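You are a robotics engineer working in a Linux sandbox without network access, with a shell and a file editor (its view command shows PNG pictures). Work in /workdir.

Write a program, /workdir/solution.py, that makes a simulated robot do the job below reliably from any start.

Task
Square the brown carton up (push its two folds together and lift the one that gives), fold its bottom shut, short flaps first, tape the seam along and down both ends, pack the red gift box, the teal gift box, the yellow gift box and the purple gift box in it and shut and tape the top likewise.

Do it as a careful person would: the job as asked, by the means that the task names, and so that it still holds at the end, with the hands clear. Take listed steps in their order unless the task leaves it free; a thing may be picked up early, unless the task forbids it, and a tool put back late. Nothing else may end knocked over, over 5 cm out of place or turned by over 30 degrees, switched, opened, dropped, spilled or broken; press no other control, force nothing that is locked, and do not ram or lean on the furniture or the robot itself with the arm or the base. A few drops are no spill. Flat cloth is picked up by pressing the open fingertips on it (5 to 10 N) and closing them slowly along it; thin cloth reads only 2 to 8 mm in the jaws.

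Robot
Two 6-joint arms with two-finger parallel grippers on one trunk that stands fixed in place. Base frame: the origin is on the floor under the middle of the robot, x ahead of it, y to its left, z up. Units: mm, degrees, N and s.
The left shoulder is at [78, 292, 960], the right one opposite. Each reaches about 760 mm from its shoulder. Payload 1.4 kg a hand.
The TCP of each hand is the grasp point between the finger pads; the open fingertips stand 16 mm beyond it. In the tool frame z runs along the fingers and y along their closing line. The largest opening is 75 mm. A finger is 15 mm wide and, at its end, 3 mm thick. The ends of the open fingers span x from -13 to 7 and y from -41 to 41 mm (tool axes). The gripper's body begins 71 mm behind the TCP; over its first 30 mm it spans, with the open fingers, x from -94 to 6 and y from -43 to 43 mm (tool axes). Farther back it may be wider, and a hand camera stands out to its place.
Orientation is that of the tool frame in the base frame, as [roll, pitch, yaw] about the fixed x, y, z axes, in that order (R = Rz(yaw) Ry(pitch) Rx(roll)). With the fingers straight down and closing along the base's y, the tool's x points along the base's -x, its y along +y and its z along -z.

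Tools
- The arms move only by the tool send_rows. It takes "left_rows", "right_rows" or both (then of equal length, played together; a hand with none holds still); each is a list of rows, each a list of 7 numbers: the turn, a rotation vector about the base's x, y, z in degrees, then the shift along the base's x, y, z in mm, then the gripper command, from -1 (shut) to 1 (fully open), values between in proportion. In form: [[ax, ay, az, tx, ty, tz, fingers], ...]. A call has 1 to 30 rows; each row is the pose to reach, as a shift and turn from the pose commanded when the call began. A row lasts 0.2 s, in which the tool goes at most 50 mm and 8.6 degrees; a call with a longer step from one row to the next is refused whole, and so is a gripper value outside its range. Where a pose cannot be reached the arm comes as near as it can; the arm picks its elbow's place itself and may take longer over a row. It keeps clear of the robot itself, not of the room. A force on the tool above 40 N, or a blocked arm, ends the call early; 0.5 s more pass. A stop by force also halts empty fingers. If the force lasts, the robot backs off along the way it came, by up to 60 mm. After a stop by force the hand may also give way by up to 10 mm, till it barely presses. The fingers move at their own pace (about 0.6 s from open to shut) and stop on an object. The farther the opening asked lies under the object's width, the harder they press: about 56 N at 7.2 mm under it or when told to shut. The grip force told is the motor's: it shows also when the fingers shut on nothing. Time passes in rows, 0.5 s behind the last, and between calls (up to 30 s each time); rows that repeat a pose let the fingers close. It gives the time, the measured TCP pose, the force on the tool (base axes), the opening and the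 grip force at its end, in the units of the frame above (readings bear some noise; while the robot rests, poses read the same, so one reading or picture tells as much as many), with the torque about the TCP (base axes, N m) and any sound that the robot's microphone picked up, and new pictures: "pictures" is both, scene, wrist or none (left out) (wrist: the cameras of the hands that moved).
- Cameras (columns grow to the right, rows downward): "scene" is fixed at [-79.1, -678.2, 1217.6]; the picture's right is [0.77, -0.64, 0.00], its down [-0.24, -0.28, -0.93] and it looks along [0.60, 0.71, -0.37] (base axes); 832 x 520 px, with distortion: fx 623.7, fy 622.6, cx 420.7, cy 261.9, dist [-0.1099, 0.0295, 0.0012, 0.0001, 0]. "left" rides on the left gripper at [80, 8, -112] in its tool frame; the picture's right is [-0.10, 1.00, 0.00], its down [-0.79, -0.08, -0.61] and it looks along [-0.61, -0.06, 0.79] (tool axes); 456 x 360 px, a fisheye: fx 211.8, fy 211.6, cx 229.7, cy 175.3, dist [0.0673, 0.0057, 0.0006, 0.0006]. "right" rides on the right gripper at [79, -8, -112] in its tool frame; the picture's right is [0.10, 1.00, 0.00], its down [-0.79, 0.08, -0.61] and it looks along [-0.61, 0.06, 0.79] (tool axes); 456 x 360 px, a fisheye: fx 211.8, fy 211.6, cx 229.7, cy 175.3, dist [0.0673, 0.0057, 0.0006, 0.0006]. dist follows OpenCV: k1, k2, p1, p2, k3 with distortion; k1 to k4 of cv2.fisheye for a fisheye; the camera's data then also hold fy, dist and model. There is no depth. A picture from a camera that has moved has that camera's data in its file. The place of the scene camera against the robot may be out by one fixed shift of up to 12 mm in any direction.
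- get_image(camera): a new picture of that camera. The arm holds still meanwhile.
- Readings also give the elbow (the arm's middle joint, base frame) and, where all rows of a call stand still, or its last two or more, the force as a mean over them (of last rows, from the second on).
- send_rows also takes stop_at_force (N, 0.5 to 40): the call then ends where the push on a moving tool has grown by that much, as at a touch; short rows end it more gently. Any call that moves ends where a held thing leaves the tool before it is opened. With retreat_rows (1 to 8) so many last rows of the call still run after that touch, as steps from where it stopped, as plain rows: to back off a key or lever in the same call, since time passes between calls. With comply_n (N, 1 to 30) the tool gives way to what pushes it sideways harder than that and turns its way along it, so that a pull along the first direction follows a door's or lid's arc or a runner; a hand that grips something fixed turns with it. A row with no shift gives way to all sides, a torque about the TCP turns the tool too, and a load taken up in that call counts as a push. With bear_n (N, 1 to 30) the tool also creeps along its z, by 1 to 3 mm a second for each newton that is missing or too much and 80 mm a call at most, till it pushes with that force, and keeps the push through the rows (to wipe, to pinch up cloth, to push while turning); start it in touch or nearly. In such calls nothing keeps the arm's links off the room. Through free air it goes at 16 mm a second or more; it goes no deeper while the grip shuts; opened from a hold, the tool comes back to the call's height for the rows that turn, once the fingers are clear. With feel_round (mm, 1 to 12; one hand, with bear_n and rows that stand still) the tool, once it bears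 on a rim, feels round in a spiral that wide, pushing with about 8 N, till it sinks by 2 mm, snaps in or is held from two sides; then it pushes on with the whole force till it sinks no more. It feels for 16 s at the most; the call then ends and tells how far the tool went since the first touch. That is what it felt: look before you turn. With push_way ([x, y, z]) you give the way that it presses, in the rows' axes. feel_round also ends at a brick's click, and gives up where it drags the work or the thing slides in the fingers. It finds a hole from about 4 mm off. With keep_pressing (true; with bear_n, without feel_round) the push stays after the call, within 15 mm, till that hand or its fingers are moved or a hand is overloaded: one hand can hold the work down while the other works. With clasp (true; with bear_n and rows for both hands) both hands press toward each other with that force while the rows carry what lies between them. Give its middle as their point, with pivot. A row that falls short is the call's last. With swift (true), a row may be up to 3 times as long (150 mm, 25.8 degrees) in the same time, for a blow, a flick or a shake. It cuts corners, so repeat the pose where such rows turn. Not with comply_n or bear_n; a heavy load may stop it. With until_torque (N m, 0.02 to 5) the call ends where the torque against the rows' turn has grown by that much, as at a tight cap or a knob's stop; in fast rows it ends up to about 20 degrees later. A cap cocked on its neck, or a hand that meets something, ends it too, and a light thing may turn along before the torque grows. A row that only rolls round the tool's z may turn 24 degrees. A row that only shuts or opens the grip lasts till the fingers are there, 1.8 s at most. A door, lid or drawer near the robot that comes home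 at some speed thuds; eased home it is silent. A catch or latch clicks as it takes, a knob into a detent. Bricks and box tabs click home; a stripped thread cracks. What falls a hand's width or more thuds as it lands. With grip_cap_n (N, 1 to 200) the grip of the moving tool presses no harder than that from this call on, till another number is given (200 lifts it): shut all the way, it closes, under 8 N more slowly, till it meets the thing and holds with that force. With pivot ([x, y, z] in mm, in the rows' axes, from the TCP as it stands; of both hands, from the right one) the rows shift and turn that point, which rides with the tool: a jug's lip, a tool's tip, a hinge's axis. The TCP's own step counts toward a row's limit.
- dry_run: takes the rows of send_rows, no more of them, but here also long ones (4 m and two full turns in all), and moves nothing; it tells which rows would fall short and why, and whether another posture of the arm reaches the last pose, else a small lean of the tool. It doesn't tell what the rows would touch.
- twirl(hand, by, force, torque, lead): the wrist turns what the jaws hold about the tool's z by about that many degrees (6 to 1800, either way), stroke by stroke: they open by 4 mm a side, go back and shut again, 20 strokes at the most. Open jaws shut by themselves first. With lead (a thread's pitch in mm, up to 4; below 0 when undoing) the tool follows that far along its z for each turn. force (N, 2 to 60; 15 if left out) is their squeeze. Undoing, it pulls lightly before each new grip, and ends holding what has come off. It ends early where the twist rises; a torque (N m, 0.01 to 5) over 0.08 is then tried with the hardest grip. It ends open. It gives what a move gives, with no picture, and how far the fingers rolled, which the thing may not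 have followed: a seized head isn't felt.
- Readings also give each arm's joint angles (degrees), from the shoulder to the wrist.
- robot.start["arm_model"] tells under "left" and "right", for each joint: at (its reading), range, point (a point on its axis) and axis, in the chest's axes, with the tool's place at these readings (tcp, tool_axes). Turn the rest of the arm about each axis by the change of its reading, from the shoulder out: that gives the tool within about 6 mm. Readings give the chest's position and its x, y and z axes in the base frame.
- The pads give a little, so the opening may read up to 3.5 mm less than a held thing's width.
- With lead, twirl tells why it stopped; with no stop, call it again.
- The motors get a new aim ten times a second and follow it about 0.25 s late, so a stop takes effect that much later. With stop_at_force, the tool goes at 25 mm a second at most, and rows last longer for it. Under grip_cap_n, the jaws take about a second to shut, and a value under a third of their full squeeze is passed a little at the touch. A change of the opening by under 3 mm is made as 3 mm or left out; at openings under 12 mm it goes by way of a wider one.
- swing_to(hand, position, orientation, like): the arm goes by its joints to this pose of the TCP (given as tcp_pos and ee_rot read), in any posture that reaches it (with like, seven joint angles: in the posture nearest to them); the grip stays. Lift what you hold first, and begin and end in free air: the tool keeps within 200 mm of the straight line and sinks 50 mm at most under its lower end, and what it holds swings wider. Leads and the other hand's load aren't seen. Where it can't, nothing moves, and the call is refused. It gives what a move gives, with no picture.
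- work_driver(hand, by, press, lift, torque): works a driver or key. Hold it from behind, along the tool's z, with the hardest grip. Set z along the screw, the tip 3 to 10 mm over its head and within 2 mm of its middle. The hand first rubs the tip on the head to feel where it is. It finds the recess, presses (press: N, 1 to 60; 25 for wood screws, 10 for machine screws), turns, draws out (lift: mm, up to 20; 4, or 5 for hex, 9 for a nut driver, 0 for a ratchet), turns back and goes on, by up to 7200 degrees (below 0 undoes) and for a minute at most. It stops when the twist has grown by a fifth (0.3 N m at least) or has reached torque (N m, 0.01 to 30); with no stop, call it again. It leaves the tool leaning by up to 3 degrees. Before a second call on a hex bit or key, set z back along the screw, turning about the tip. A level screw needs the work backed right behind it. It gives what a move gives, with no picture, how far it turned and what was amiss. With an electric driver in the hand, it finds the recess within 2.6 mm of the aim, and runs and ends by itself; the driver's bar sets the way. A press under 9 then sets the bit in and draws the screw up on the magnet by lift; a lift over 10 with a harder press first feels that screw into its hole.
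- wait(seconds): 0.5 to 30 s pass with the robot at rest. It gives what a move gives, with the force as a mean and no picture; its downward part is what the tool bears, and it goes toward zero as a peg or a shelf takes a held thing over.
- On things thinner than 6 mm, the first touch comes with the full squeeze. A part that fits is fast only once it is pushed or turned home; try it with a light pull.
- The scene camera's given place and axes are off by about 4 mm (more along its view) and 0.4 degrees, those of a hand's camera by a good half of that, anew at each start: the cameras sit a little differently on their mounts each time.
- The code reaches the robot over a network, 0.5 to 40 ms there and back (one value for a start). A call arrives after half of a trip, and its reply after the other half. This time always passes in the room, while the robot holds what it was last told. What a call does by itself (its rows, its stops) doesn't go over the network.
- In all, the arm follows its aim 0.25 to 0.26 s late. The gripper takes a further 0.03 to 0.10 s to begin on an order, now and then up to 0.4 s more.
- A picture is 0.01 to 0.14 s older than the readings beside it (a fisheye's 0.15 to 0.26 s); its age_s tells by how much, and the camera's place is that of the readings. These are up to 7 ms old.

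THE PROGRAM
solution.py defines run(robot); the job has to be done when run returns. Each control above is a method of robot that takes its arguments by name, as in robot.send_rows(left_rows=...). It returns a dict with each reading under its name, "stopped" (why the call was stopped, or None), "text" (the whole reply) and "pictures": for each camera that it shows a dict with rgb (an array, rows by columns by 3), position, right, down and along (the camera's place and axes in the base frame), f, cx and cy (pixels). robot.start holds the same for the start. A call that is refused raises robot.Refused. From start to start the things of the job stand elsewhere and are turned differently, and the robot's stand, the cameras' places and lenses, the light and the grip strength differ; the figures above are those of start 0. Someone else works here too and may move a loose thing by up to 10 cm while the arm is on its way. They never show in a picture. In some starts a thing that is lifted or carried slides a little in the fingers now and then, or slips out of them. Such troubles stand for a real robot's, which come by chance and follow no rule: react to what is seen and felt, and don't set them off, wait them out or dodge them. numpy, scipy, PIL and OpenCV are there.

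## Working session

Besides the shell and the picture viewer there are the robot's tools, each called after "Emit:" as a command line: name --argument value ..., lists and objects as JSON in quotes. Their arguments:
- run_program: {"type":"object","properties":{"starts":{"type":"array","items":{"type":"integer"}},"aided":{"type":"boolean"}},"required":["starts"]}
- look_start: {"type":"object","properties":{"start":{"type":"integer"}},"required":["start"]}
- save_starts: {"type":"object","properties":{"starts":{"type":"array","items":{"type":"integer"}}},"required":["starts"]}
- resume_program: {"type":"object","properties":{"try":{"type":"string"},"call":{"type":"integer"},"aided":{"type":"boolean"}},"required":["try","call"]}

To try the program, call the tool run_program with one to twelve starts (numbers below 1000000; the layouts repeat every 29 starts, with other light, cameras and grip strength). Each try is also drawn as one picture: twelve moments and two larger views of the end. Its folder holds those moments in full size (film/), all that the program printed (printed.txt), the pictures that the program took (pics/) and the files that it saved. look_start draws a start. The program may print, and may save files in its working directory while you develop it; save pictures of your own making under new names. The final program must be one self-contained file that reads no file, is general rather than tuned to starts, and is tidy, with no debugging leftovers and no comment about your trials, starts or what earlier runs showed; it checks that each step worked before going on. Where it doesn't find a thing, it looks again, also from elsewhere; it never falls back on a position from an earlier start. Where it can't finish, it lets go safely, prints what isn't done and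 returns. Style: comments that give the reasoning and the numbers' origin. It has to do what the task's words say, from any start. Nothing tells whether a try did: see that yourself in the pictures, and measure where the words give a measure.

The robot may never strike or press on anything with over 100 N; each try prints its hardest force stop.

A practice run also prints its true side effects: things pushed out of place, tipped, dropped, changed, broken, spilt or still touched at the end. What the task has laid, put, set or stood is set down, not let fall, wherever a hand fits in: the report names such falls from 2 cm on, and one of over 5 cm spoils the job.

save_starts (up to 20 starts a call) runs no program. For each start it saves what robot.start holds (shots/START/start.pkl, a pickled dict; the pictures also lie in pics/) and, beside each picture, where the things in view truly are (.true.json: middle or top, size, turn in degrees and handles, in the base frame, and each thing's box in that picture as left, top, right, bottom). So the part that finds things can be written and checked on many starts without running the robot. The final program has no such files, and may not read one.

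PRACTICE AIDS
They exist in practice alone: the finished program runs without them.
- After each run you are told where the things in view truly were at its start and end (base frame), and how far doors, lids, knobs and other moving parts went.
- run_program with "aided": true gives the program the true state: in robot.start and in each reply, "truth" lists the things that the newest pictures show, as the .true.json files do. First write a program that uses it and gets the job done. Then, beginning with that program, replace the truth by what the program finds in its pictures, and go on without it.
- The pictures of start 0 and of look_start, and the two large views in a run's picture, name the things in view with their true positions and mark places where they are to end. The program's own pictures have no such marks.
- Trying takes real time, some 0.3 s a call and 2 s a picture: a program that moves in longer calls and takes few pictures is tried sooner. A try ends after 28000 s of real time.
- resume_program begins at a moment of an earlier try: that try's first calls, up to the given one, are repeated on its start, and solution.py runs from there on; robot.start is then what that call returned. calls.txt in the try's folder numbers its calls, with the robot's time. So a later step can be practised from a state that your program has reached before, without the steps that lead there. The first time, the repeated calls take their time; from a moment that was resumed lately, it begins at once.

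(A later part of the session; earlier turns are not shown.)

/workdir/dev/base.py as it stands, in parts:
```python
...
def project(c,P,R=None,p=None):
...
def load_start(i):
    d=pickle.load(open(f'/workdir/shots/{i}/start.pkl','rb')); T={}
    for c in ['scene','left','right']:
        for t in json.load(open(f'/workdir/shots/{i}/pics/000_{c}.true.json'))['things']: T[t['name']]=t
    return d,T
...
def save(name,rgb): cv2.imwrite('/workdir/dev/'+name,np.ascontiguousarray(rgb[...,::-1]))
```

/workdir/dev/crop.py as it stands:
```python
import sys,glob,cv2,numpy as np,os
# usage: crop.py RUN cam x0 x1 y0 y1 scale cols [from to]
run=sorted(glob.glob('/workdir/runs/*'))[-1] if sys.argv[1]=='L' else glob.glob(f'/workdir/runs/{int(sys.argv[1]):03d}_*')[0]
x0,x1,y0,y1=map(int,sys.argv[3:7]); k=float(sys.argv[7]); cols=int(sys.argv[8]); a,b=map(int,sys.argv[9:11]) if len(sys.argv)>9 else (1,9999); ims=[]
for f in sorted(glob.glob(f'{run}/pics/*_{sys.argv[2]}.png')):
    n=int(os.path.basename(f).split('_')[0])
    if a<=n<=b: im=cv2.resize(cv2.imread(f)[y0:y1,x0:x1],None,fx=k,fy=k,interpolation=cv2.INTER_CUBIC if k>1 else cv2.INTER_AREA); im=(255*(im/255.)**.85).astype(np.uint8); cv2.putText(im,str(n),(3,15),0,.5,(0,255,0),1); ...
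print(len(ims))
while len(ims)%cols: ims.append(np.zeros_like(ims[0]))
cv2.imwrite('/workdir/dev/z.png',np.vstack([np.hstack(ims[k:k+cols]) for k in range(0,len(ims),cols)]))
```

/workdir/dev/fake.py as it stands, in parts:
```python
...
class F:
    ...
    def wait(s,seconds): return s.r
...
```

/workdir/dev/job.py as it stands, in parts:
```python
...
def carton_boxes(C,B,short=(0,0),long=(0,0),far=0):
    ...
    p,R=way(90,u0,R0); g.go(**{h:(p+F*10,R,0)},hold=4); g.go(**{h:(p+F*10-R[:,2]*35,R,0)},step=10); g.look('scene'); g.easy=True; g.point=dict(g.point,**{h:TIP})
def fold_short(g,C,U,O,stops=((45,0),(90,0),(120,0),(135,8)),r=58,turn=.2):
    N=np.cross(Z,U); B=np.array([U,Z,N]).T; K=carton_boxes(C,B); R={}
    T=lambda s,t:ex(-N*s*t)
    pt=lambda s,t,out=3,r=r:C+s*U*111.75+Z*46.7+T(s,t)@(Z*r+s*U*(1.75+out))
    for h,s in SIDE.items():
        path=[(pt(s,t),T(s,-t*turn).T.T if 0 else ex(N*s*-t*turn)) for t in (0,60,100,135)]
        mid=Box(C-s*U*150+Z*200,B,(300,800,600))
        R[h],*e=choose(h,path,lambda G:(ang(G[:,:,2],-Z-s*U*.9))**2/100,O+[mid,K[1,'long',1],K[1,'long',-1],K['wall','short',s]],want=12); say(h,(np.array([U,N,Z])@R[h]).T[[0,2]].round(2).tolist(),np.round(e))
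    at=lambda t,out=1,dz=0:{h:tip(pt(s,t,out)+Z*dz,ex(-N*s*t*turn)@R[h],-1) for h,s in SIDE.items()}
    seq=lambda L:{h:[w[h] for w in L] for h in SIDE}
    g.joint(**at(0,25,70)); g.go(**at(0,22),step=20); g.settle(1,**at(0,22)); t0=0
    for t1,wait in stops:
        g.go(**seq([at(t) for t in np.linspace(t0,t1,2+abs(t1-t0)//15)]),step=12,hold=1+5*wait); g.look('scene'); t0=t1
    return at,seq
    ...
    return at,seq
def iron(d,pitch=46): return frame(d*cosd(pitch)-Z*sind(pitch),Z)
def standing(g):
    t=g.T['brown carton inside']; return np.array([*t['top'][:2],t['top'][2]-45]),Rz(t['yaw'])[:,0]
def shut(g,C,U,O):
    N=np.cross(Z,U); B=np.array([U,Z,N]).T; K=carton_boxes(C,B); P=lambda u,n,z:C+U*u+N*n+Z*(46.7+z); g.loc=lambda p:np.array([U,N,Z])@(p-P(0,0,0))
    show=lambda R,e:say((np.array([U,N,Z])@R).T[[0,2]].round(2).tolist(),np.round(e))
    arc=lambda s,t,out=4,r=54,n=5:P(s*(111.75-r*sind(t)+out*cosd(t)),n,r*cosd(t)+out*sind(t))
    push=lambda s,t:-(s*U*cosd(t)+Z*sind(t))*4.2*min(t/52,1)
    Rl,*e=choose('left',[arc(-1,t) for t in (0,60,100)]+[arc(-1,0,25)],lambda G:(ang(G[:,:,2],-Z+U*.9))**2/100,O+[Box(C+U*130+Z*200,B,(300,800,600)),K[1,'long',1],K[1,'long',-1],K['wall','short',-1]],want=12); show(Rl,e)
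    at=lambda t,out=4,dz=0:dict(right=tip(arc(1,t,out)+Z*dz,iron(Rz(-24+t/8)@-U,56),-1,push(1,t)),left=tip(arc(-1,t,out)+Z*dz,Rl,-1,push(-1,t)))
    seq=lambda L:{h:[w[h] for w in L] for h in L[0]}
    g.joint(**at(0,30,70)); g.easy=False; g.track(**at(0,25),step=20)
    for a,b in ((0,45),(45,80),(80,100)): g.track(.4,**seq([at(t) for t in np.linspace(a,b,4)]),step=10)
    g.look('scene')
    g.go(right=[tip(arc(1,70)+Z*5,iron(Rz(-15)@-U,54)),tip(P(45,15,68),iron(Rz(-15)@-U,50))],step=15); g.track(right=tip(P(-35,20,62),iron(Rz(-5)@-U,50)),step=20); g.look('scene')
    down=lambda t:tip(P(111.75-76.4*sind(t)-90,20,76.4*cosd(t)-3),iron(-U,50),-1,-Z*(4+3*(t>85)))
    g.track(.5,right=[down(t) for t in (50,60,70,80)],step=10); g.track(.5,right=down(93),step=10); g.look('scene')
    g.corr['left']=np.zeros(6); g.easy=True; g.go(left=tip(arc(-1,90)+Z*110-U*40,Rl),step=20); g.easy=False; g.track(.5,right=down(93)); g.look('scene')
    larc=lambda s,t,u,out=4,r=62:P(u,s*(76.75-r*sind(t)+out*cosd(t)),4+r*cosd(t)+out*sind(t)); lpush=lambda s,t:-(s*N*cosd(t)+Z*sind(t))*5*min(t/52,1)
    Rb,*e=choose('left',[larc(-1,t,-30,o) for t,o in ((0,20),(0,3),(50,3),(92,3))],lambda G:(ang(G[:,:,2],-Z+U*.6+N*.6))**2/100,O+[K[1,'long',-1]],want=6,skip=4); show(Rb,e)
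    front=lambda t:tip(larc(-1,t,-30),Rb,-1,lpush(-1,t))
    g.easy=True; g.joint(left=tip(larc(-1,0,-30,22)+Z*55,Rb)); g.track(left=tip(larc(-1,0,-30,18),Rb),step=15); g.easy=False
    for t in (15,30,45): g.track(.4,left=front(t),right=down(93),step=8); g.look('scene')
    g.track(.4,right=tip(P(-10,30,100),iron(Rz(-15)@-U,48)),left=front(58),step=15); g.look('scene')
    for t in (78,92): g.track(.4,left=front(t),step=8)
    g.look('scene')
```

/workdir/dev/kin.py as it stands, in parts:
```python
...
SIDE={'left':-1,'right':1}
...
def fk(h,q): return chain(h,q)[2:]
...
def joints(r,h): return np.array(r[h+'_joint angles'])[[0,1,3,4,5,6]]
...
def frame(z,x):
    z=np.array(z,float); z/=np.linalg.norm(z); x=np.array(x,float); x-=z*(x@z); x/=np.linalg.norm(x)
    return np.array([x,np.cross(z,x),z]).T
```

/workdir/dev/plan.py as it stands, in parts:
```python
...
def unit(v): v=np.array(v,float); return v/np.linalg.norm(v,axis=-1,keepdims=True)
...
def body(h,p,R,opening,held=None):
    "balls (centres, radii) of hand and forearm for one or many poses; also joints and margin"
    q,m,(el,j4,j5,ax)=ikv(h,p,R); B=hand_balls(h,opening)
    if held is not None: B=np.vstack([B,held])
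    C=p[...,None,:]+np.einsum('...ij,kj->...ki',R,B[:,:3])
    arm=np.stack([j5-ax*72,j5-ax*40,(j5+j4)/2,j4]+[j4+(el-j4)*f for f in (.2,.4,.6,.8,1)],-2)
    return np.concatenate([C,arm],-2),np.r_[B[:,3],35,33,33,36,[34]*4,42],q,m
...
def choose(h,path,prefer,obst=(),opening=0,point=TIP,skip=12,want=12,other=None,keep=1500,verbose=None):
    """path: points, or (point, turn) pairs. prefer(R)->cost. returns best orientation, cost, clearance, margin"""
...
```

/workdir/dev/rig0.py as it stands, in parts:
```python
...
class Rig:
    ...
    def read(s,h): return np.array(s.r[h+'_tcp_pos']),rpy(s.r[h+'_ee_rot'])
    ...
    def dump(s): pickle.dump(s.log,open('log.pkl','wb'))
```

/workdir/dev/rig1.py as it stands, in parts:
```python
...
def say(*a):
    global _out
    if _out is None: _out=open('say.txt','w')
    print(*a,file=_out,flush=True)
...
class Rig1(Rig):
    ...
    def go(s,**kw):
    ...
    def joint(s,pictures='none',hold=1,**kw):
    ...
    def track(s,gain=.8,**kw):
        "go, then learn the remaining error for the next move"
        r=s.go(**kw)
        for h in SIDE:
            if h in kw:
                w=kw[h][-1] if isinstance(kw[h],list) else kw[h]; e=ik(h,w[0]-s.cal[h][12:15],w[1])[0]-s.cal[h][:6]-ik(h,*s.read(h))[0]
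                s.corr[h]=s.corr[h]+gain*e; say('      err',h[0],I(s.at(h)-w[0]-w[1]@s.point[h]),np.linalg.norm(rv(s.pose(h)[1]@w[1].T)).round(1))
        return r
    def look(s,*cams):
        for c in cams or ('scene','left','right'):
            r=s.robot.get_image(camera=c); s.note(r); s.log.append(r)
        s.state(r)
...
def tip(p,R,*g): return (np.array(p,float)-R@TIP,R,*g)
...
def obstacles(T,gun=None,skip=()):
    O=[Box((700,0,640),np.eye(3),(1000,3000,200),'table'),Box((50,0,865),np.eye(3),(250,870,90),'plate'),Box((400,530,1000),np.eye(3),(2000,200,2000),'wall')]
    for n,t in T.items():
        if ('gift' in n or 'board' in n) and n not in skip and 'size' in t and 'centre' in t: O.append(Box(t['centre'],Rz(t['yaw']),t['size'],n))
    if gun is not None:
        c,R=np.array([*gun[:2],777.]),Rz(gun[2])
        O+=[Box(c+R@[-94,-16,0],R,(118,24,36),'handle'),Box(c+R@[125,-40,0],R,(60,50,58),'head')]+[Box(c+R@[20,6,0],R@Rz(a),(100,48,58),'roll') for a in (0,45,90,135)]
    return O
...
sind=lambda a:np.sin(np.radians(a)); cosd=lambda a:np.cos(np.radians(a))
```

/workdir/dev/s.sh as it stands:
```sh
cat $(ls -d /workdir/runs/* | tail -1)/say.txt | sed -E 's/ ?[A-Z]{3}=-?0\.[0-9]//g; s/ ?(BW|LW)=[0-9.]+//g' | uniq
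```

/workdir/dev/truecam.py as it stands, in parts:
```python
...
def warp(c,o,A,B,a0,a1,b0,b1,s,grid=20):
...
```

View /workdir/dev/z.png

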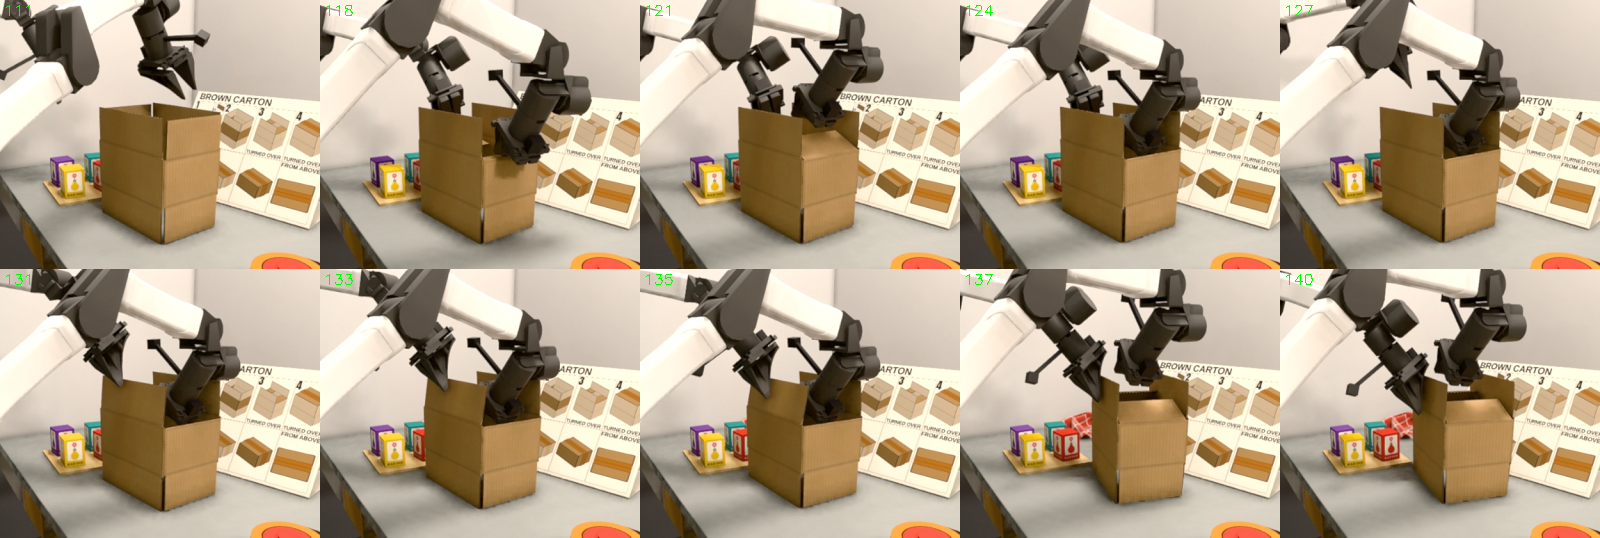

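```bash
cd /workdir
python3 - <<'E'
s=open('dev/job.py').read()
s=s[:s.index('def fold_short(')]+s[s.index('def iron('):]+'''
seq=lambda L:{h:[w[h] for w in L] for h in L[0]}
class Top:
    def __init__(s,g,C,U):
        s.C,s.U,s.N=C,U,np.cross(Z,U); s.B=np.array([U,Z,s.N]).T; s.K=carton_boxes(C,s.B); s.M=np.array([U,s.N,Z]); g.loc=lambda p:s.M@(p-s.P(0,0,0))
    def P(s,u,n,z): return s.C+s.U*u+s.N*n+Z*(46.7+z)
    def show(s,R,e): say((s.M@R).T[[0,2]].round(2).tolist(),np.round(e))
def fold_short(g,C,U,O,turn=.2):
    b=Top(g,C,U); N=b.N; K=b.K; R={}
    arc=lambda s,t,out=4,r=54:b.P(s*(111.75-r*sind(t)+out*cosd(t)),0,r*cosd(t)+out*sind(t)); push=lambda s,t:-(s*U*cosd(t)+Z*sind(t))*4.5*min(t/15,1)
    for h,s in SIDE.items():
        path=[(arc(s,t,o),ex(N*s*-t*turn)) for t,o in ((0,25),(0,4),(60,4),(100,4),(140,4))]
        R[h],*e=choose(h,path,lambda G:(ang(G[:,:,2],-Z-s*U*.9))**2/100+ang(G[:,:,0],s*U-Z*.9)**2/1000,O+[Box(C-s*U*150+Z*200,b.B,(300,800,600)),K[1,'long',1],K[1,'long',-1],K['wall','short',s]],want=12); b.show(R[h],e)
    at=lambda t,out=4,dz=0,f=1:{h:tip(arc(s,t,out)+Z*dz,ex(-N*s*t*turn)@R[h],-1,push(s,t)*f) for h,s in SIDE.items()}
    g.easy=True; g.joint(**at(0,30,70)); g.easy=False; g.track(**at(0,25),step=20)
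    for a,c in ((0,45),(45,90),(90,125),(125,140),(140,145)): g.track(.5,**seq([at(t) for t in np.linspace(a,c,4)]),step=10); g.look('scene')
    g.robot.wait(seconds=10); g.n0+=1; g.look('scene'); g.corr={h:np.zeros(6) for h in SIDE}
    g.go(**seq([at(t,f=0) for t in (120,90,70)]),step=12); g.easy=True; g.go(**at(60,4,75,0)); g.look('scene')
def fold_long(g,C,U,O,turn=.2,r=60):
    b=Top(g,C,U); N=b.N; K=b.K; R={}; T=lambda s,t:ex(U*s*t)
    arc=lambda s,t,out=4:b.P(0,s*(76.75-r*sind(t)+out*cosd(t)),4+r*cosd(t)+out*sind(t)); push=lambda s,t:-(s*N*cosd(t)+Z*sind(t))*7*min(t/15,1)
    for h,s in SIDE.items():
        path=[(arc(s,t,o),T(s,t*turn)) for t,o in ((0,20),(0,3),(45,3),(90,3))]
        R[h],*e=choose(h,path,lambda G:(ang(G[:,:,2],-Z-s*U*.5-s*N*.6))**2/100,O+[K[1,'long',s]],want=6,skip=4); b.show(R[h],e)
    at=lambda t,out=4,dz=0,f=1:{h:tip(arc(s,t,out)+Z*dz,T(s,t*turn)@R[h],-1,push(s,t)*f) for h,s in SIDE.items()}
    g.easy=True; g.joint(**at(0,22,60)); g.easy=False; g.track(**at(0,20),step=20)
    for a,c in ((0,15),(15,35),(35,65),(65,90)): g.track(.4,**seq([at(t) for t in np.linspace(a,c,3)]),step=10); g.look('scene')
    return at
'''
open('dev/job.py','w').write(s)
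E
cat > solution.py <<'E'
import sys; sys.path.insert(0,'/workdir/dev')
from job import *
def run(robot):
    g=Rig1(robot,20); g.n0=77
    O=obstacles(load_start(20)[1],(460,-529,-10)); g.look('scene')
    pose=lambda:standing(g) if g.r['clock'] else (np.array([506,-149.5,866]),Rz(-81.5)[:,0])
    fold_short(g,*pose(),O)
    at=fold_long(g,*pose(),O)
    g.dump()
E
OMP_NUM_THREADS=1 python3 dev/fake.py 2>&1| grep -v '^ *$' | grep -v err | tail -4
```

```text
98 0.0 l(-21,-25,62) F(0,1,0) o0 r(-4,20,35) F(-1,1,0) o0  
100 0.0 l(-18,-33,32) F(0,1,0) o0 r(1,17,25) F(-1,1,0) o0  
102 0.0 l(-15,-41,-6) F(0,1,0) o0 r(5,10,6) F(-1,1,0) o0  
104 0.0 l(-7,-49,-25) F(0,1,0) o0 r(7,18,-3) F(-1,1,0) o0  
```

Emit:
resume_program --try "runs/034_start20" --call 77 --aided true

```text
start 20: the program ran to its end; ended at 247 s after 28 calls; force stops 0; side effects: carton back bottom is still touched; carton front bottom is still touched; picture: runs/038_start20/film.png
truly, at the start (base frame, mm): red gift box middle [485.0, 70.0, 786.0], turned 89.0 degrees; brown carton inside top [358.0, -156.0, 818.0], turned -84.0 degrees; teal gift box middle [492.0, 170.0, 786.0], turned 82.0 degrees; yellow gift box middle [385.0, 77.0, 786.0], turned 84.0 degrees; purple gift box middle [393.0, 177.0, 786.0], turned 91.0 degrees; brown carton left bottom flap middle [314.0, -126.0, 748.0], turned to 0.0 degrees (shut 90.0, open 0.0); brown carton front bottom flap middle [314.0, -161.0, 742.0], turned to 0.0 degrees (shut 90.0, open 0.0); brown carton left wall middle [399.0, -117.0, 748.0], turned to 2.0 degrees (shut 90.0, open 0.0); brown carton back bottom flap middle [331.0, -310.0, 751.0], turned to 0.0 degrees (shut 90.0, open 0.0); brown carton back wall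 middle [419.0, -301.0, 751.0], turned to 178.0 degrees (shut 90.0, open 0.0); brown carton right bottom flap middle [338.0, -345.0, 744.0], turned to -0.0 degrees (shut 90.0, open 0.0); brown carton left top flap middle [483.0, -107.0, 748.0], turned to 0.0 degrees (shut 90.0, open 0.0); brown carton front top flap middle [491.0, -142.0, 742.0], turned to 0.0 degrees (shut 90.0, open 0.0); brown carton right wall middle [423.0, -336.0, 744.0], turned to 2.0 degrees (shut 90.0, open 0.0); gift board middle [439.0, 123.0, 744.0], turned 86.0 degrees; brown carton back top flap middle [507.0, -291.0, 751.0], turned to 0.0 degrees (shut 90.0, open 0.0)
truly, at the end (base frame, mm): brown carton middle [414.0, -159.0, 866.0], turned -81.0 degrees; red gift box middle [484.0, 79.0, 786.0], turned 95.0 degrees; brown carton inside top [490.0, -148.0, 911.0], turned -81.0 degrees; teal gift box middle [492.0, 170.0, 786.0], turned 82.0 degrees; yellow gift box middle [385.0, 77.0, 786.0], turned 84.0 degrees; purple gift box middle [393.0, 177.0, 786.0], turned 91.0 degrees; brown carton front bottom flap middle [451.0, -153.0, 918.0], turned to 88.5 degrees (shut 90.0, open 0.0); brown carton back bottom flap middle [532.0, -148.0, 933.0], turned to 64.5 degrees (shut 90.0, open 0.0); brown carton right bottom flap middle [503.0, -223.0, 913.0], turned to 90.7 degrees (shut 90.0, open 0.0); brown carton left bottom flap middle [477.0, -78.0, 911.0], turned to 93.3 degrees (shut 90.0, open 0.0); brown carton back wall middle [567.0, -142.0, 866.0], turned to 92.6 degrees (shut 90.0, open 0.0); brown carton right wall middle [507.0, -261.0, 866.0], turned to 87.4 degrees (shut 90.0, open 0.0); brown carton left wall middle [473.0, -40.0, 866.0], turned to 87.4 degrees (shut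 90.0, open 0.0); brown carton front top flap middle [418.0, -159.0, 777.0], turned to 6.3 degrees (shut 90.0, open 0.0); brown carton back top flap middle [569.0, -142.0, 778.0], turned to -2.7 degrees (shut 90.0, open 0.0); brown carton left top flap middle [473.0, -40.0, 781.0], turned to 0.0 degrees (shut 90.0, open 0.0)
truly, parts that move: brown carton left bottom flap turns from 90 (shut) to 0 (open) degrees: 0 at the start, 0 to 154 on the way, 93.3 at the end; brown carton front bottom flap turns from 90 (shut) to 0 (open) degrees: 0 at the start, 0 to 88.5 on the way, 88.5 at the end; brown carton left wall turns from 90 (shut) to 0 (open) degrees: 2 at the start, 2 to 88.4 on the way, 87.4 at the end; brown carton back bottom flap turns from 90 (shut) to 0 (open) degrees: 0 at the start, 0 to 64.5 on the way, 64.5 at the end; brown carton back wall turns from 90 (shut) to 0 (open) degrees: 178 at the start, 91.6 to 178 on the way, 92.6 at the end; brown carton right bottom flap turns from 90 (shut) to 0 (open) degrees: -0 at the start, -1 to 149.9 on the way, 90.7 at the end; brown carton left top flap turns from 90 (shut) to 0 (open) degrees: 0 at the start, 0 to 0 on the way, 0 at the end; brown carton front top flap turns from 90 (shut) to 0 (open) degrees: 0 at the start, 0 to 6.3 on the way, 6.3 at the end
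```

```bash
cd /workdir; sh dev/s.sh; python3 dev/crop.py L scene 200 700 0 420 0.53 6
```

```text
state restored
    BBF=1.3 RBF=-1.0 RW=88.3 [ 429 -158  866]y-82.0t90 [ 792 -147  873]y-74.0t0
[[-0.59, -0.02, -0.81], [0.79, 0.2, -0.58]] [ 4. 10. 11.]
[[0.36, -0.65, -0.67], [-0.65, 0.34, -0.68]] [ 7. 10. 13.]
eased right 5.0
79 203.7 l(-144,0,130) F(3,-1,0) o0 r(140,2,125) F(0,0,1) o0  
80 205.2 l(-136,2,65) F(-2,0,-1) o0 r(134,0,63) F(0,0,-2) o0  
      err l (2,0,11) 0.7
      err r (0,2,9) 1.1
81 208.2 l(-79,-1,38) F(2,-4,-2) o0 r(83,0,37) F(-3,4,-5) o0  
      err l (-1,2,-3) 0.5
      err r (1,-6,-4) 1.1
    BBF=1.3 LBF=43.4 RBF=41.9 RW=88.3 [ 429 -156  866]y-82.0t90
83 210.3 l(-64,-1,0) F(2,-4,-4) o0 r(67,1,1) F(-2,3,-5) o0  
      err l (-2,6,-4) 1.5
      err r (2,-9,-3) 1.8
    BBF=1.3 LBF=97.1 RBF=98.0 RW=88.3 [ 429 -156  866]y-82.0t90
85 212.5 l(-68,0,-32) F(0,2,-3) o0 r(63,-4,-29) F(0,-2,-3) o0  
      err l (0,3,-4) 1.0
      err r (-5,1,-1) 1.2
    BBF=1.3 LBF=131.0 RBF=126.5 RW=88.3 [ 429 -156  866]y-82.0t90
87 214.0 l(-77,0,-41) F(-1,2,-2) o0 r(74,-4,-40) F(2,-2,-2) o0  
      err l (-1,3,-3) 0.9
      err r (-4,0,-1) 1.1
    BBF=1.3 LBF=144.3 RBF=141.8 RW=88.3 [ 429 -156  866]y-82.0t90
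89 215.5 l(-82,-2,-50) F(-2,4,-1) o0 r(80,-3,-46) F(6,-1,-1) o0  
      err l (-2,4,-8) 1.6
      err r (-3,-2,-4) 1.0
    BBF=1.3 LBF=153.4 RBF=149.8 RW=88.3 [ 429 -156  866]y-82.0t90
    BBF=1.3 LBF=154.0 RBF=149.9 RW=88.3 [ 429 -156  866]y-82.0t90
93 228.8 l(-62,1,25) F(-2,2,0) o0 r(60,1,26) F(1,0,0) o0  
eased left 3.0
94 230.3 l(-66,1,107) F(4,-3,2) o0 r(65,-2,110) F(2,-1,1) o0  
    BBF=1.3 LBF=93.3 RBF=90.8 RW=88.3 [ 429 -156  866]y-82.0t90
[[0.36, -0.76, -0.54], [0.42, 0.65, -0.63]] [ 4.  1. 12.]
[[0.73, 0.53, -0.43], [-0.63, 0.28, -0.73]] [33. -4.  9.]
eased right 4.0
96 236.7 l(1,-96,127) F(-2,1,-1) o0 r(0,97,124) F(0,-1,2) o0  
97 238.3 l(2,-96,71) F(-1,2,-1) o0 r(-1,99,68) F(-8,-1,-2) o0  
      err l (1,-2,7) 0.4
      err r (2,1,4) 0.7
98 241.1 l(-3,-50,75) F(5,-2,-1) o0 r(-3,47,52) F(-6,-1,-3) o0  
      err l (15,5,12) 3.6
      err r (-18,1,-11) 4.2
    BBF=32.0 FBF=24.2 LBF=93.3 RBF=90.7 RW=88.1 [ 422 -158  866]y-81.0t90
100 242.8 l(-3,-42,68) F(9,-4,-3) o0 r(1,44,52) F(-10,-1,-4) o0  
      err l (3,4,12) 1.8
      err r (-2,-1,-3) 1.4
    BBF=33.6 FBF=33.1 FTF=2.3 LBF=93.3 RBF=90.7 RW=87.4 [ 419 -158  866]y-81.0t90
102 244.9 l(-8,-43,24) F(10,-4,-6) o0 r(13,32,30) F(-11,1,-5) o0  
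      err l (-20,5,-9) 4.7
      err r (10,-12,-3) 3.5
    BBF=53.9 BTF=-1.5 FBF=65.8 FTF=4.1 LBF=93.3 RBF=90.7 RW=87.4 [ 417 -159  866]y-81.0t90
104 246.7 l(-7,-44,6) F(8,-6,-9) o0 r(23,33,20) F(-10,2,-5) o0  
      err l (-28,3,-2) 5.7
      err r (19,-20,12) 6.6
    BBF=64.5 BTF=-2.7 FBF=88.5 FTF=6.3 LBF=93.3 RBF=90.7 RW=87.4 [ 414 -159  866]y-81.0t90
12
```

View /workdir/dev/z.png

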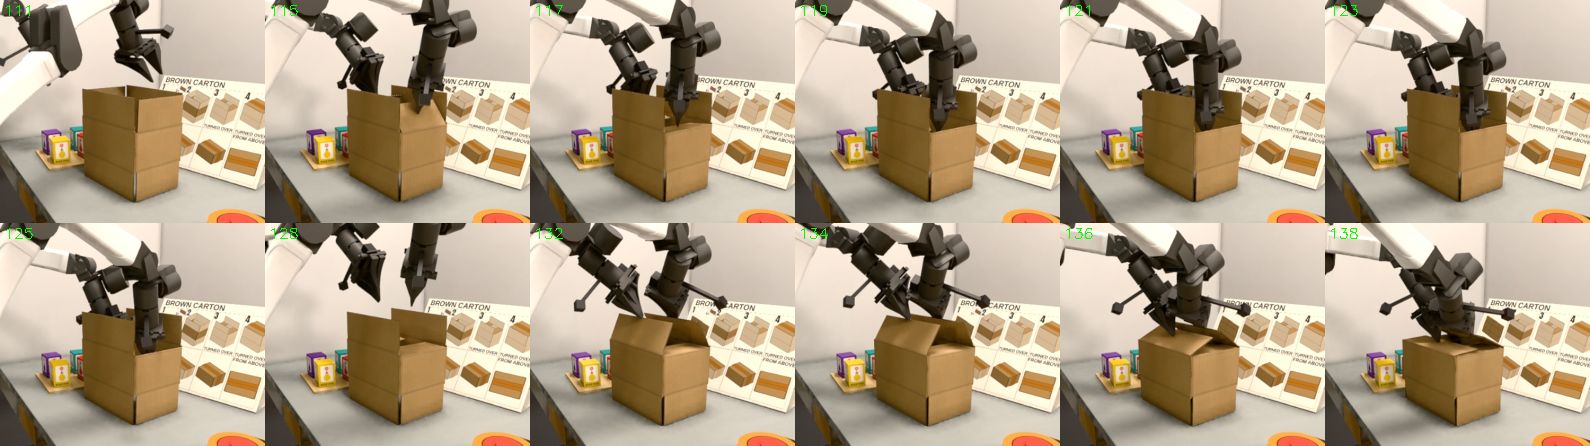

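```bash
cd /workdir
cat dev/truecam.py; cat > dev/overlay.py <<'E'
"overlay.py RUN index [x0 x1 y0 y1 scale]: the ball model on the index-th scene picture of the log"
import sys,glob; from job import *
def one(run,k,x0=200,x1=700,y0=0,y1=420,sc=1.6,balls=True):
    L=pickle.load(open(glob.glob(f'/workdir/runs/{int(run):03d}_*')[0]+'/log.pkl','rb')); cal=pickle.load(open('/workdir/dev/cal_20.pkl','rb')); n=-1
    for r in L:
        if 'left_tcp_pos' in r: last=r
        if 'scene' in r.get('pictures',{}) and r is not L[0]:
            n+=1
            if n==k: break
    c=r['pictures']['scene']; im=cv2.resize(c['rgb'][y0:y1,x0:x1],None,fx=sc,fy=sc,interpolation=cv2.INTER_CUBIC); im=(255*(im/255.)**.6).astype(np.uint8)
    for h in SIDE if balls else ():
        p,R=fk(h,joints(last,h)+cal[h][:6]); p=p+cal[h][12:]; C,rad,_,_=body(h,p,R,last[h+'_opening']); uv=project(c,C); d=(C-c['position'])@c['along']
        for (u,v),a,z in zip(uv,rad,d): cv2.circle(im,(int((u-x0)*sc),int((v-y0)*sc)),int(a*c['f']/z*sc),(0,255,0) if h=='left' else (255,0,255),1)
    return im
if __name__=='__main__': save('z.png',np.hstack([one(*map(int,a.split(':')),250,650,0,330,2) for a in sys.argv[1:]]))
E
cd dev; python3 overlay.py 37:3 38:9
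```

```text
from kin import *
def truecam(r,h,cal):
    c=dict(r['pictures'][h]); pt,Rt=np.array(r[h+'_tcp_pos']),rpy(r[h+'_ee_rot']); x=cal[h]
    p,R=fk(h,ik(h,pt,Rt)[0]+x[:6]); p=p+x[12:15]; Rc=R@Rt.T@camR(c)@ex(x[9:12]); c['position']=p+R@(Rt.T@(c['position']-pt)+x[6:9]); c['right'],c['down'],c['along']=Rc.T
    return c
def warp(c,o,A,B,a0,a1,b0,b1,s,grid=20):
    a=np.arange(a0,a1,1/s); b=np.arange(b1,b0,-1/s); P=np.array(o)+a[None,:,None]*np.array(A)+b[:,None,None]*np.array(B)
    uv=project(c,P).astype(np.float32); im=cv2.remap(np.ascontiguousarray(c['rgb']),uv[...,0],uv[...,1],cv2.INTER_CUBIC); im=(255*(im/255.)**.7).astype(np.uint8)
    for x in range(int(np.ceil(a0/grid))*grid,a1,grid):
        for y in range(int(np.ceil(b0/grid))*grid,b1,grid): cv2.circle(im,(int((x-a0)*s),int((b1-y)*s)),1,(0,255,0),-1)
        cv2.putText(im,str(x),(int((x-a0)*s)-10,12),0,.35,(0,0,255),1)
    for y in range(int(np.ceil(b0/grid))*grid,b1,grid): cv2.putText(im,str(y),(0,int((b1-y)*s)+4),0,.35,(0,0,255),1)
    return im
```

View /workdir/dev/z.png

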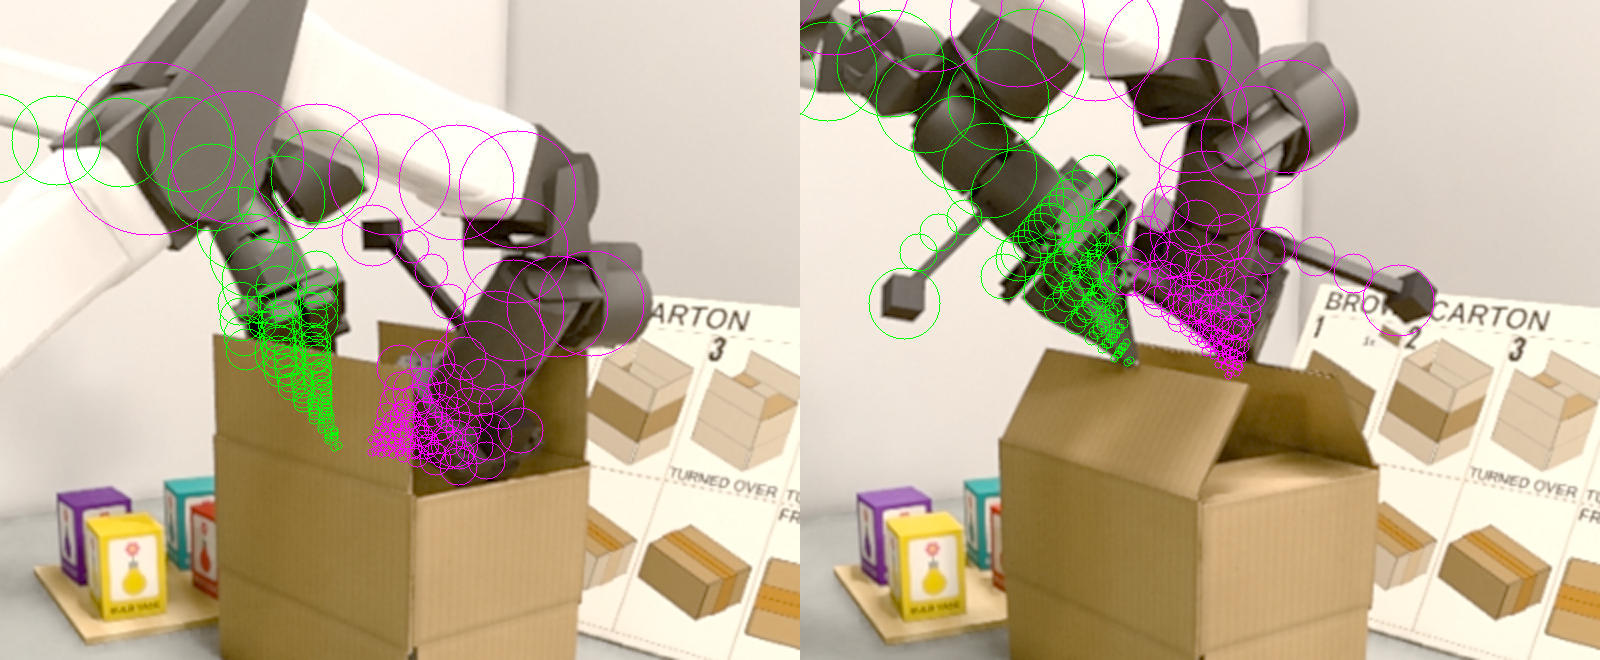

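```bash
cd /workdir; cat > solution.py <<'E'
import sys; sys.path.insert(0,'/workdir/dev')
from job import *
def run(robot):
    g=Rig1(robot,20); c=load_start(20)[0]['pictures']['scene']; cam=np.array(c['position']); say(cam,c['along'])
    g.point={h:np.array([-44,0,-70.]) for h in SIDE}; g.easy=False
    P=np.array([420,-300,1030.]); v=unit(P-cam); side=unit(np.cross(v,Z))
    for x in (-v,side,np.cross(v,side)*0-side):
        z=unit(np.cross(v,side)); z=z*np.sign(-z[2]); best=max(((ik('right',P-R@g.point['right'],R)[1],k,R) for k,R in enumerate([frame(z*cosd(a)+side*sind(a),x if x@v<-.5 else ex(v*0)@np.cross(v,z*cosd(a)+side*sind(a))*np.sign(x@side)) for a in range(-90,91,10)])),key=lambda t:t[:2]); say(best[:2])
        if best[0]<3: continue
        R=best[2]
        for o in (-1,1):
            g.joint(right=(P-R@g.point['right'],R,o),hold=5); g.look('scene')
    g.dump()
E
OMP_NUM_THREADS=1 python3 dev/fake.py 2>&1| grep -v '^ *$' | tail -14
```

```text
[  68.1 -846.8 1102.9] [ 0.48  0.83 -0.28]
(np.float64(54.44676370471285), 13)
1 0.0 r(420,-300,1030) F(-1,1,0) o0  
3 0.0 r(420,-300,1030) F(-1,1,0) o75  
(np.float64(54.44676370471292), 13)
5 0.0 r(420,-300,1030) F(-1,1,0) o0  
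7 0.0 r(420,-300,1030) F(-1,1,0) o75  
(np.float64(-27.318953816220073), 10)
```

Emit:
resume_program --try "runs/008_start20" --call 18 --aided true

```text
start 20: the program crashed; ended at 55 s after 0 calls; force stops 0; side effects: none; picture: runs/039_start20/film.png
truly, at the start (base frame, mm): red gift box middle [485.0, 70.0, 786.0], turned 89.0 degrees; brown carton inside top [358.0, -156.0, 818.0], turned -84.0 degrees; teal gift box middle [492.0, 170.0, 786.0], turned 82.0 degrees; yellow gift box middle [385.0, 77.0, 786.0], turned 84.0 degrees; purple gift box middle [393.0, 177.0, 786.0], turned 91.0 degrees; brown carton left bottom flap middle [314.0, -126.0, 748.0], turned to 0.0 degrees (shut 90.0, open 0.0); brown carton front bottom flap middle [314.0, -161.0, 742.0], turned to 0.0 degrees (shut 90.0, open 0.0); brown carton left wall middle [399.0, -117.0, 748.0], turned to 2.0 degrees (shut 90.0, open 0.0); brown carton back bottom flap middle [331.0, -310.0, 751.0], turned to 0.0 degrees (shut 90.0, open 0.0); brown carton back wall middle [419.0, -301.0, 751.0], turned to 178.0 degrees (shut 90.0, open 0.0); brown carton right bottom flap middle [338.0, -345.0, 744.0], turned to -0.0 degrees (shut 90.0, open 0.0); brown carton left top flap middle [483.0, -107.0, 748.0], turned to 0.0 degrees (shut 90.0, open 0.0); brown carton front top flap middle [491.0, -142.0, 742.0], turned to 0.0 degrees (shut 90.0, open 0.0); brown carton right wall middle [423.0, -336.0, 744.0], turned to 2.0 degrees (shut 90.0, open 0.0); gift board middle [439.0, 123.0, 744.0], turned 86.0 degrees; brown carton back top flap middle [507.0, -291.0, 751.0], turned to 0.0 degrees (shut 90.0, open 0.0)
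truly, at the end (base frame, mm): red gift box middle [485.0, 70.0, 786.0], turned 89.0 degrees; brown carton inside top [358.0, -156.0, 818.0], turned -84.0 degrees; teal gift box middle [492.0, 170.0, 786.0], turned 82.0 degrees; yellow gift box middle [385.0, 77.0, 786.0], turned 84.0 degrees; purple gift box middle [393.0, 177.0, 786.0], turned 91.0 degrees; brown carton back bottom flap middle [331.0, -310.0, 751.0], turned to 0.0 degrees (shut 90.0, open 0.0); brown carton right bottom flap middle [338.0, -345.0, 744.0], turned to -0.0 degrees (shut 90.0, open 0.0); brown carton right wall middle [423.0, -336.0, 744.0], turned to 2.0 degrees (shut 90.0, open 0.0); brown carton back wall middle [419.0, -301.0, 751.0], turned to 178.0 degrees (shut 90.0, open 0.0); red tape gun middle [460.0, -529.0, 777.0], turned -10.0 degrees; brown carton right top flap middle [507.0, -326.0, 744.0], turned to -0.0 degrees (shut 90.0, open 0.0); brown carton back top flap middle [507.0, -291.0, 751.0], turned to 0.0 degrees (shut 90.0, open 0.0); brown carton front bottom flap middle [314.0, -161.0, 742.0], turned to 0.0 degrees (shut 90.0, open 0.0); tape board middle [461.0, -534.0, 744.0], turned -100.0 degrees; gift board middle [439.0, 123.0, 744.0], turned 86.0 degrees; brown carton left bottom flap middle [314.0, -126.0, 748.0], turned to 0.0 degrees (shut 90.0, open 0.0)
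truly, parts that move: brown carton left bottom flap turns from 90 (shut) to 0 (open) degrees: 0 at the start, 0 to 0 on the way, 0 at the end; brown carton front bottom flap turns from 90 (shut) to 0 (open) degrees: 0 at the start, 0 to 0 on the way, 0 at the end; brown carton left wall turns from 90 (shut) to 0 (open) degrees: 2 at the start, 2 to 2 on the way, 2 at the end; brown carton back bottom flap turns from 90 (shut) to 0 (open) degrees: 0 at the start, 0 to 0 on the way, 0 at the end; brown carton back wall turns from 90 (shut) to 0 (open) degrees: 178 at the start, 178 to 178 on the way, 178 at the end; brown carton right bottom flap turns from 90 (shut) to 0 (open) degrees: -0 at the start, -0 to -0 on the way, -0 at the end; brown carton left top flap turns from 90 (shut) to 0 (open) degrees: 0 at the start, 0 to 0 on the way, 0 at the end; brown carton front top flap turns from 90 (shut) to 0 (open) degrees: 0 at the start, 0 to 0 on the way, 0 at the end
Traceback (most recent call last):
  File "solution.py", line 4, in run
    g=Rig1(robot,20); c=load_start(20)[0]['pictures']['scene']; cam=np.array(c['position']); say(cam,c['along'])
  File "/workdir/dev/rig1.py", line 29, in __init__
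    if min(F)[0]>2: raise Exception(f'no state {min(F)} {me}')
                    ^^^^^^^^^^^^^^^^^^^^^^^^^^^^^^^^^^^^^^^^^^
Exception: no state (np.float64(146.09999999999997), '171.8_377.1_-334.5_1007.4_380.7_153.8_989.7') [  54.7  299.6 -380.3  998.4  299.8  299.9  999.7]
```

```bash
cd /workdir/dev; cat > t1.py <<'E'
from job import *; from truecam import warp; import glob
L=pickle.load(open(sorted(glob.glob('/workdir/runs/*'))[-1]+'/log.pkl','rb')); cal=pickle.load(open('/workdir/dev/cal_20.pkl','rb')); ims=[]
for r in L[1:]:
    if 'left_tcp_pos' in r: last=r
    if 'scene' in r.get('pictures',{}):
        h='right'; p,R=fk(h,joints(last,h)+cal[h][:6]); p=p+cal[h][12:]; c=r['pictures']['scene']; v=unit(p-c['position']); print(R.T@v)
        if abs(v@R[:,0])>.7: ims.append(warp(c,p+R[:,0]*-44,R[:,1],R[:,2],-100,100,-220,30,2))
        else: ims.append(warp(c,p,R[:,0],R[:,2],-110,110,-220,30,2))
save('z.png',np.hstack(ims))
E
python3 t1.py
```

```text
Traceback (most recent call last):
  File "/workdir/dev/t1.py", line 2, in <module>
    L=pickle.load(open(sorted(glob.glob('/workdir/runs/*'))[-1]+'/log.pkl','rb')); cal=pickle.load(open('/workdir/dev/cal_20.pkl','rb')); ims=[]
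                  ~~~~^^^^^^^^^^^^^^^^^^^^^^^^^^^^^^^^^^^^^^^^^^^^^^^^^^^^^^^^^^
FileNotFoundError: [Errno 2] No such file or directory: '/workdir/runs/039_start20/log.pkl'
```

View /workdir/dev/z.png

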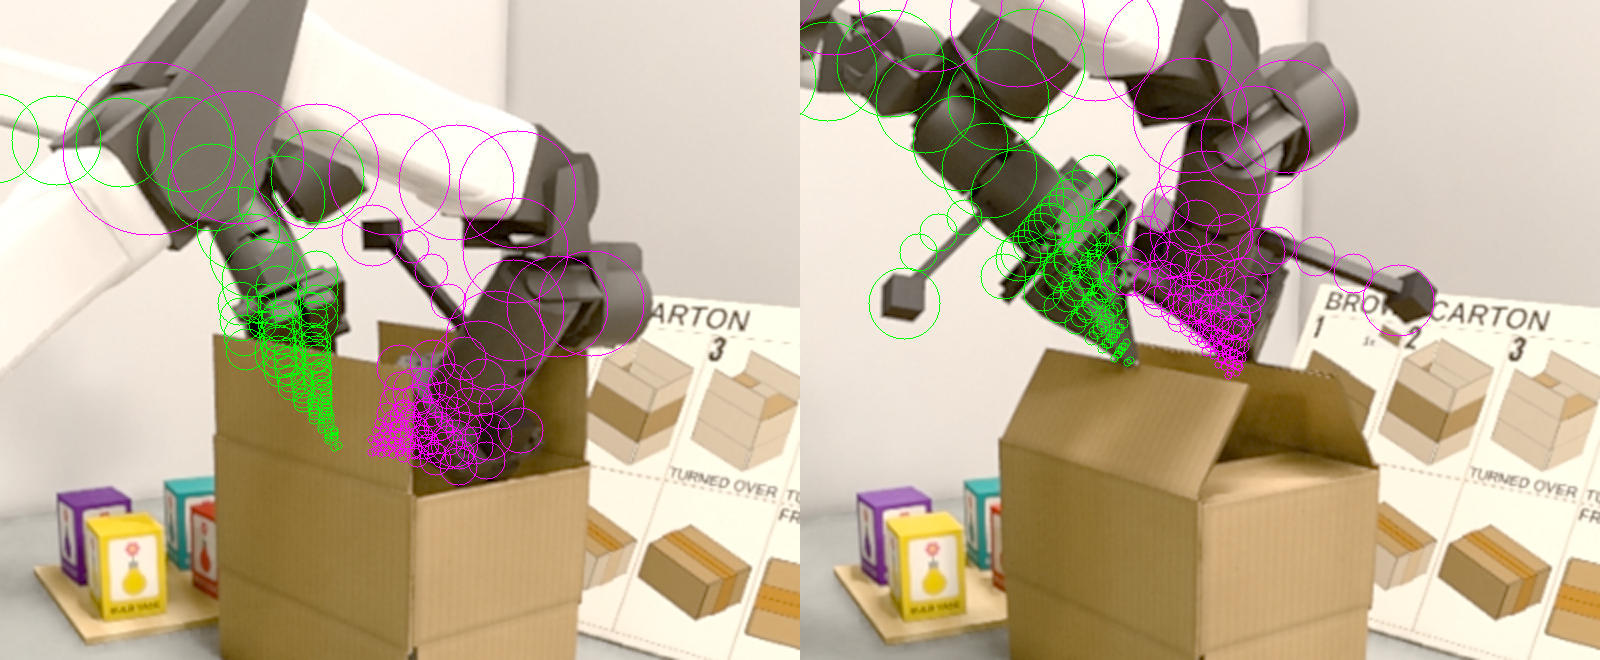

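```bash
cd /workdir; python3 - <<'E'
s=open('dev/rig1.py').read()
s=s.replace("""            if min(F)[0]>2: raise Exception(f'no state {min(F)} {me}')
            s.cmd,""","""            if min(F)[0]>2: say('NO STATE')
            else: s.cmd,""")
open('dev/rig1.py','w').write(s)
E
```

```text
(no output)
```

Emit:
resume_program --try "runs/008_start20" --call 18 --aided true

```text
start 20: the program ran to its end; ended at 68 s after 8 calls; force stops 0; side effects: none; picture: runs/040_start20/film.png
truly, at the start (base frame, mm): red gift box middle [485.0, 70.0, 786.0], turned 89.0 degrees; brown carton inside top [358.0, -156.0, 818.0], turned -84.0 degrees; teal gift box middle [492.0, 170.0, 786.0], turned 82.0 degrees; yellow gift box middle [385.0, 77.0, 786.0], turned 84.0 degrees; purple gift box middle [393.0, 177.0, 786.0], turned 91.0 degrees; brown carton left bottom flap middle [314.0, -126.0, 748.0], turned to 0.0 degrees (shut 90.0, open 0.0); brown carton front bottom flap middle [314.0, -161.0, 742.0], turned to 0.0 degrees (shut 90.0, open 0.0); brown carton left wall middle [399.0, -117.0, 748.0], turned to 2.0 degrees (shut 90.0, open 0.0); brown carton back bottom flap middle [331.0, -310.0, 751.0], turned to 0.0 degrees (shut 90.0, open 0.0); brown carton back wall middle [419.0, -301.0, 751.0], turned to 178.0 degrees (shut 90.0, open 0.0); brown carton right bottom flap middle [338.0, -345.0, 744.0], turned to -0.0 degrees (shut 90.0, open 0.0); brown carton left top flap middle [483.0, -107.0, 748.0], turned to 0.0 degrees (shut 90.0, open 0.0); brown carton front top flap middle [491.0, -142.0, 742.0], turned to 0.0 degrees (shut 90.0, open 0.0); brown carton right wall middle [423.0, -336.0, 744.0], turned to 2.0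 degrees (shut 90.0, open 0.0); gift board middle [439.0, 123.0, 744.0], turned 86.0 degrees; brown carton back top flap middle [507.0, -291.0, 751.0], turned to 0.0 degrees (shut 90.0, open 0.0)
truly, at the end (base frame, mm): brown carton middle [402.0, -152.0, 742.0], turned -84.0 degrees; red gift box middle [485.0, 70.0, 786.0], turned 89.0 degrees; brown carton inside top [358.0, -156.0, 818.0], turned -84.0 degrees; teal gift box middle [492.0, 170.0, 786.0], turned 82.0 degrees; yellow gift box middle [385.0, 77.0, 786.0], turned 84.0 degrees; purple gift box middle [393.0, 177.0, 786.0], turned 91.0 degrees; brown carton back wall middle [419.0, -301.0, 751.0], turned to 178.0 degrees (shut 90.0, open 0.0); brown carton right wall middle [423.0, -336.0, 744.0], turned to 2.0 degrees (shut 90.0, open 0.0); brown carton back top flap middle [507.0, -291.0, 751.0], turned to 0.0 degrees (shut 90.0, open 0.0); brown carton right top flap middle [507.0, -326.0, 744.0], turned to -0.0 degrees (shut 90.0, open 0.0); brown carton back bottom flap middle [331.0, -310.0, 751.0], turned to 0.0 degrees (shut 90.0, open 0.0); brown carton right bottom flap middle [338.0, -345.0, 744.0], turned to -0.0 degrees (shut 90.0, open 0.0); brown carton front top flap middle [491.0, -142.0, 742.0], turned to 0.0 degrees (shut 90.0, open 0.0); brown carton front bottom flap middle [314.0, -161.0, 742.0], turned to 0.0 degrees (shut 90.0, open 0.0); brown carton left wall middle [399.0, -117.0, 748.0], turned to 2.0 degrees (shut 90.0, open 0.0); red tape gun middle [460.0, -529.0, 777.0], turned -10.0 degrees
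truly, parts that move: brown carton left bottom flap turns from 90 (shut) to 0 (open) degrees: 0 at the start, 0 to 0 on the way, 0 at the end; brown carton front bottom flap turns from 90 (shut) to 0 (open) degrees: 0 at the start, 0 to 0 on the way, 0 at the end; brown carton left wall turns from 90 (shut) to 0 (open) degrees: 2 at the start, 2 to 2 on the way, 2 at the end; brown carton back bottom flap turns from 90 (shut) to 0 (open) degrees: 0 at the start, 0 to 0 on the way, 0 at the end; brown carton back wall turns from 90 (shut) to 0 (open) degrees: 178 at the start, 178 to 178 on the way, 178 at the end; brown carton right bottom flap turns from 90 (shut) to 0 (open) degrees: -0 at the start, -0 to -0 on the way, -0 at the end; brown carton left top flap turns from 90 (shut) to 0 (open) degrees: 0 at the start, 0 to 0 on the way, 0 at the end; brown carton front top flap turns from 90 (shut) to 0 (open) degrees: 0 at the start, 0 to 0 on the way, 0 at the end
```

```bash
cd /workdir/dev; python3 t1.py
```

```text
[-0.99 -0.    0.11]
[-0.99  0.    0.11]
[0.06 0.99 0.11]
[0.06 0.99 0.11]
```

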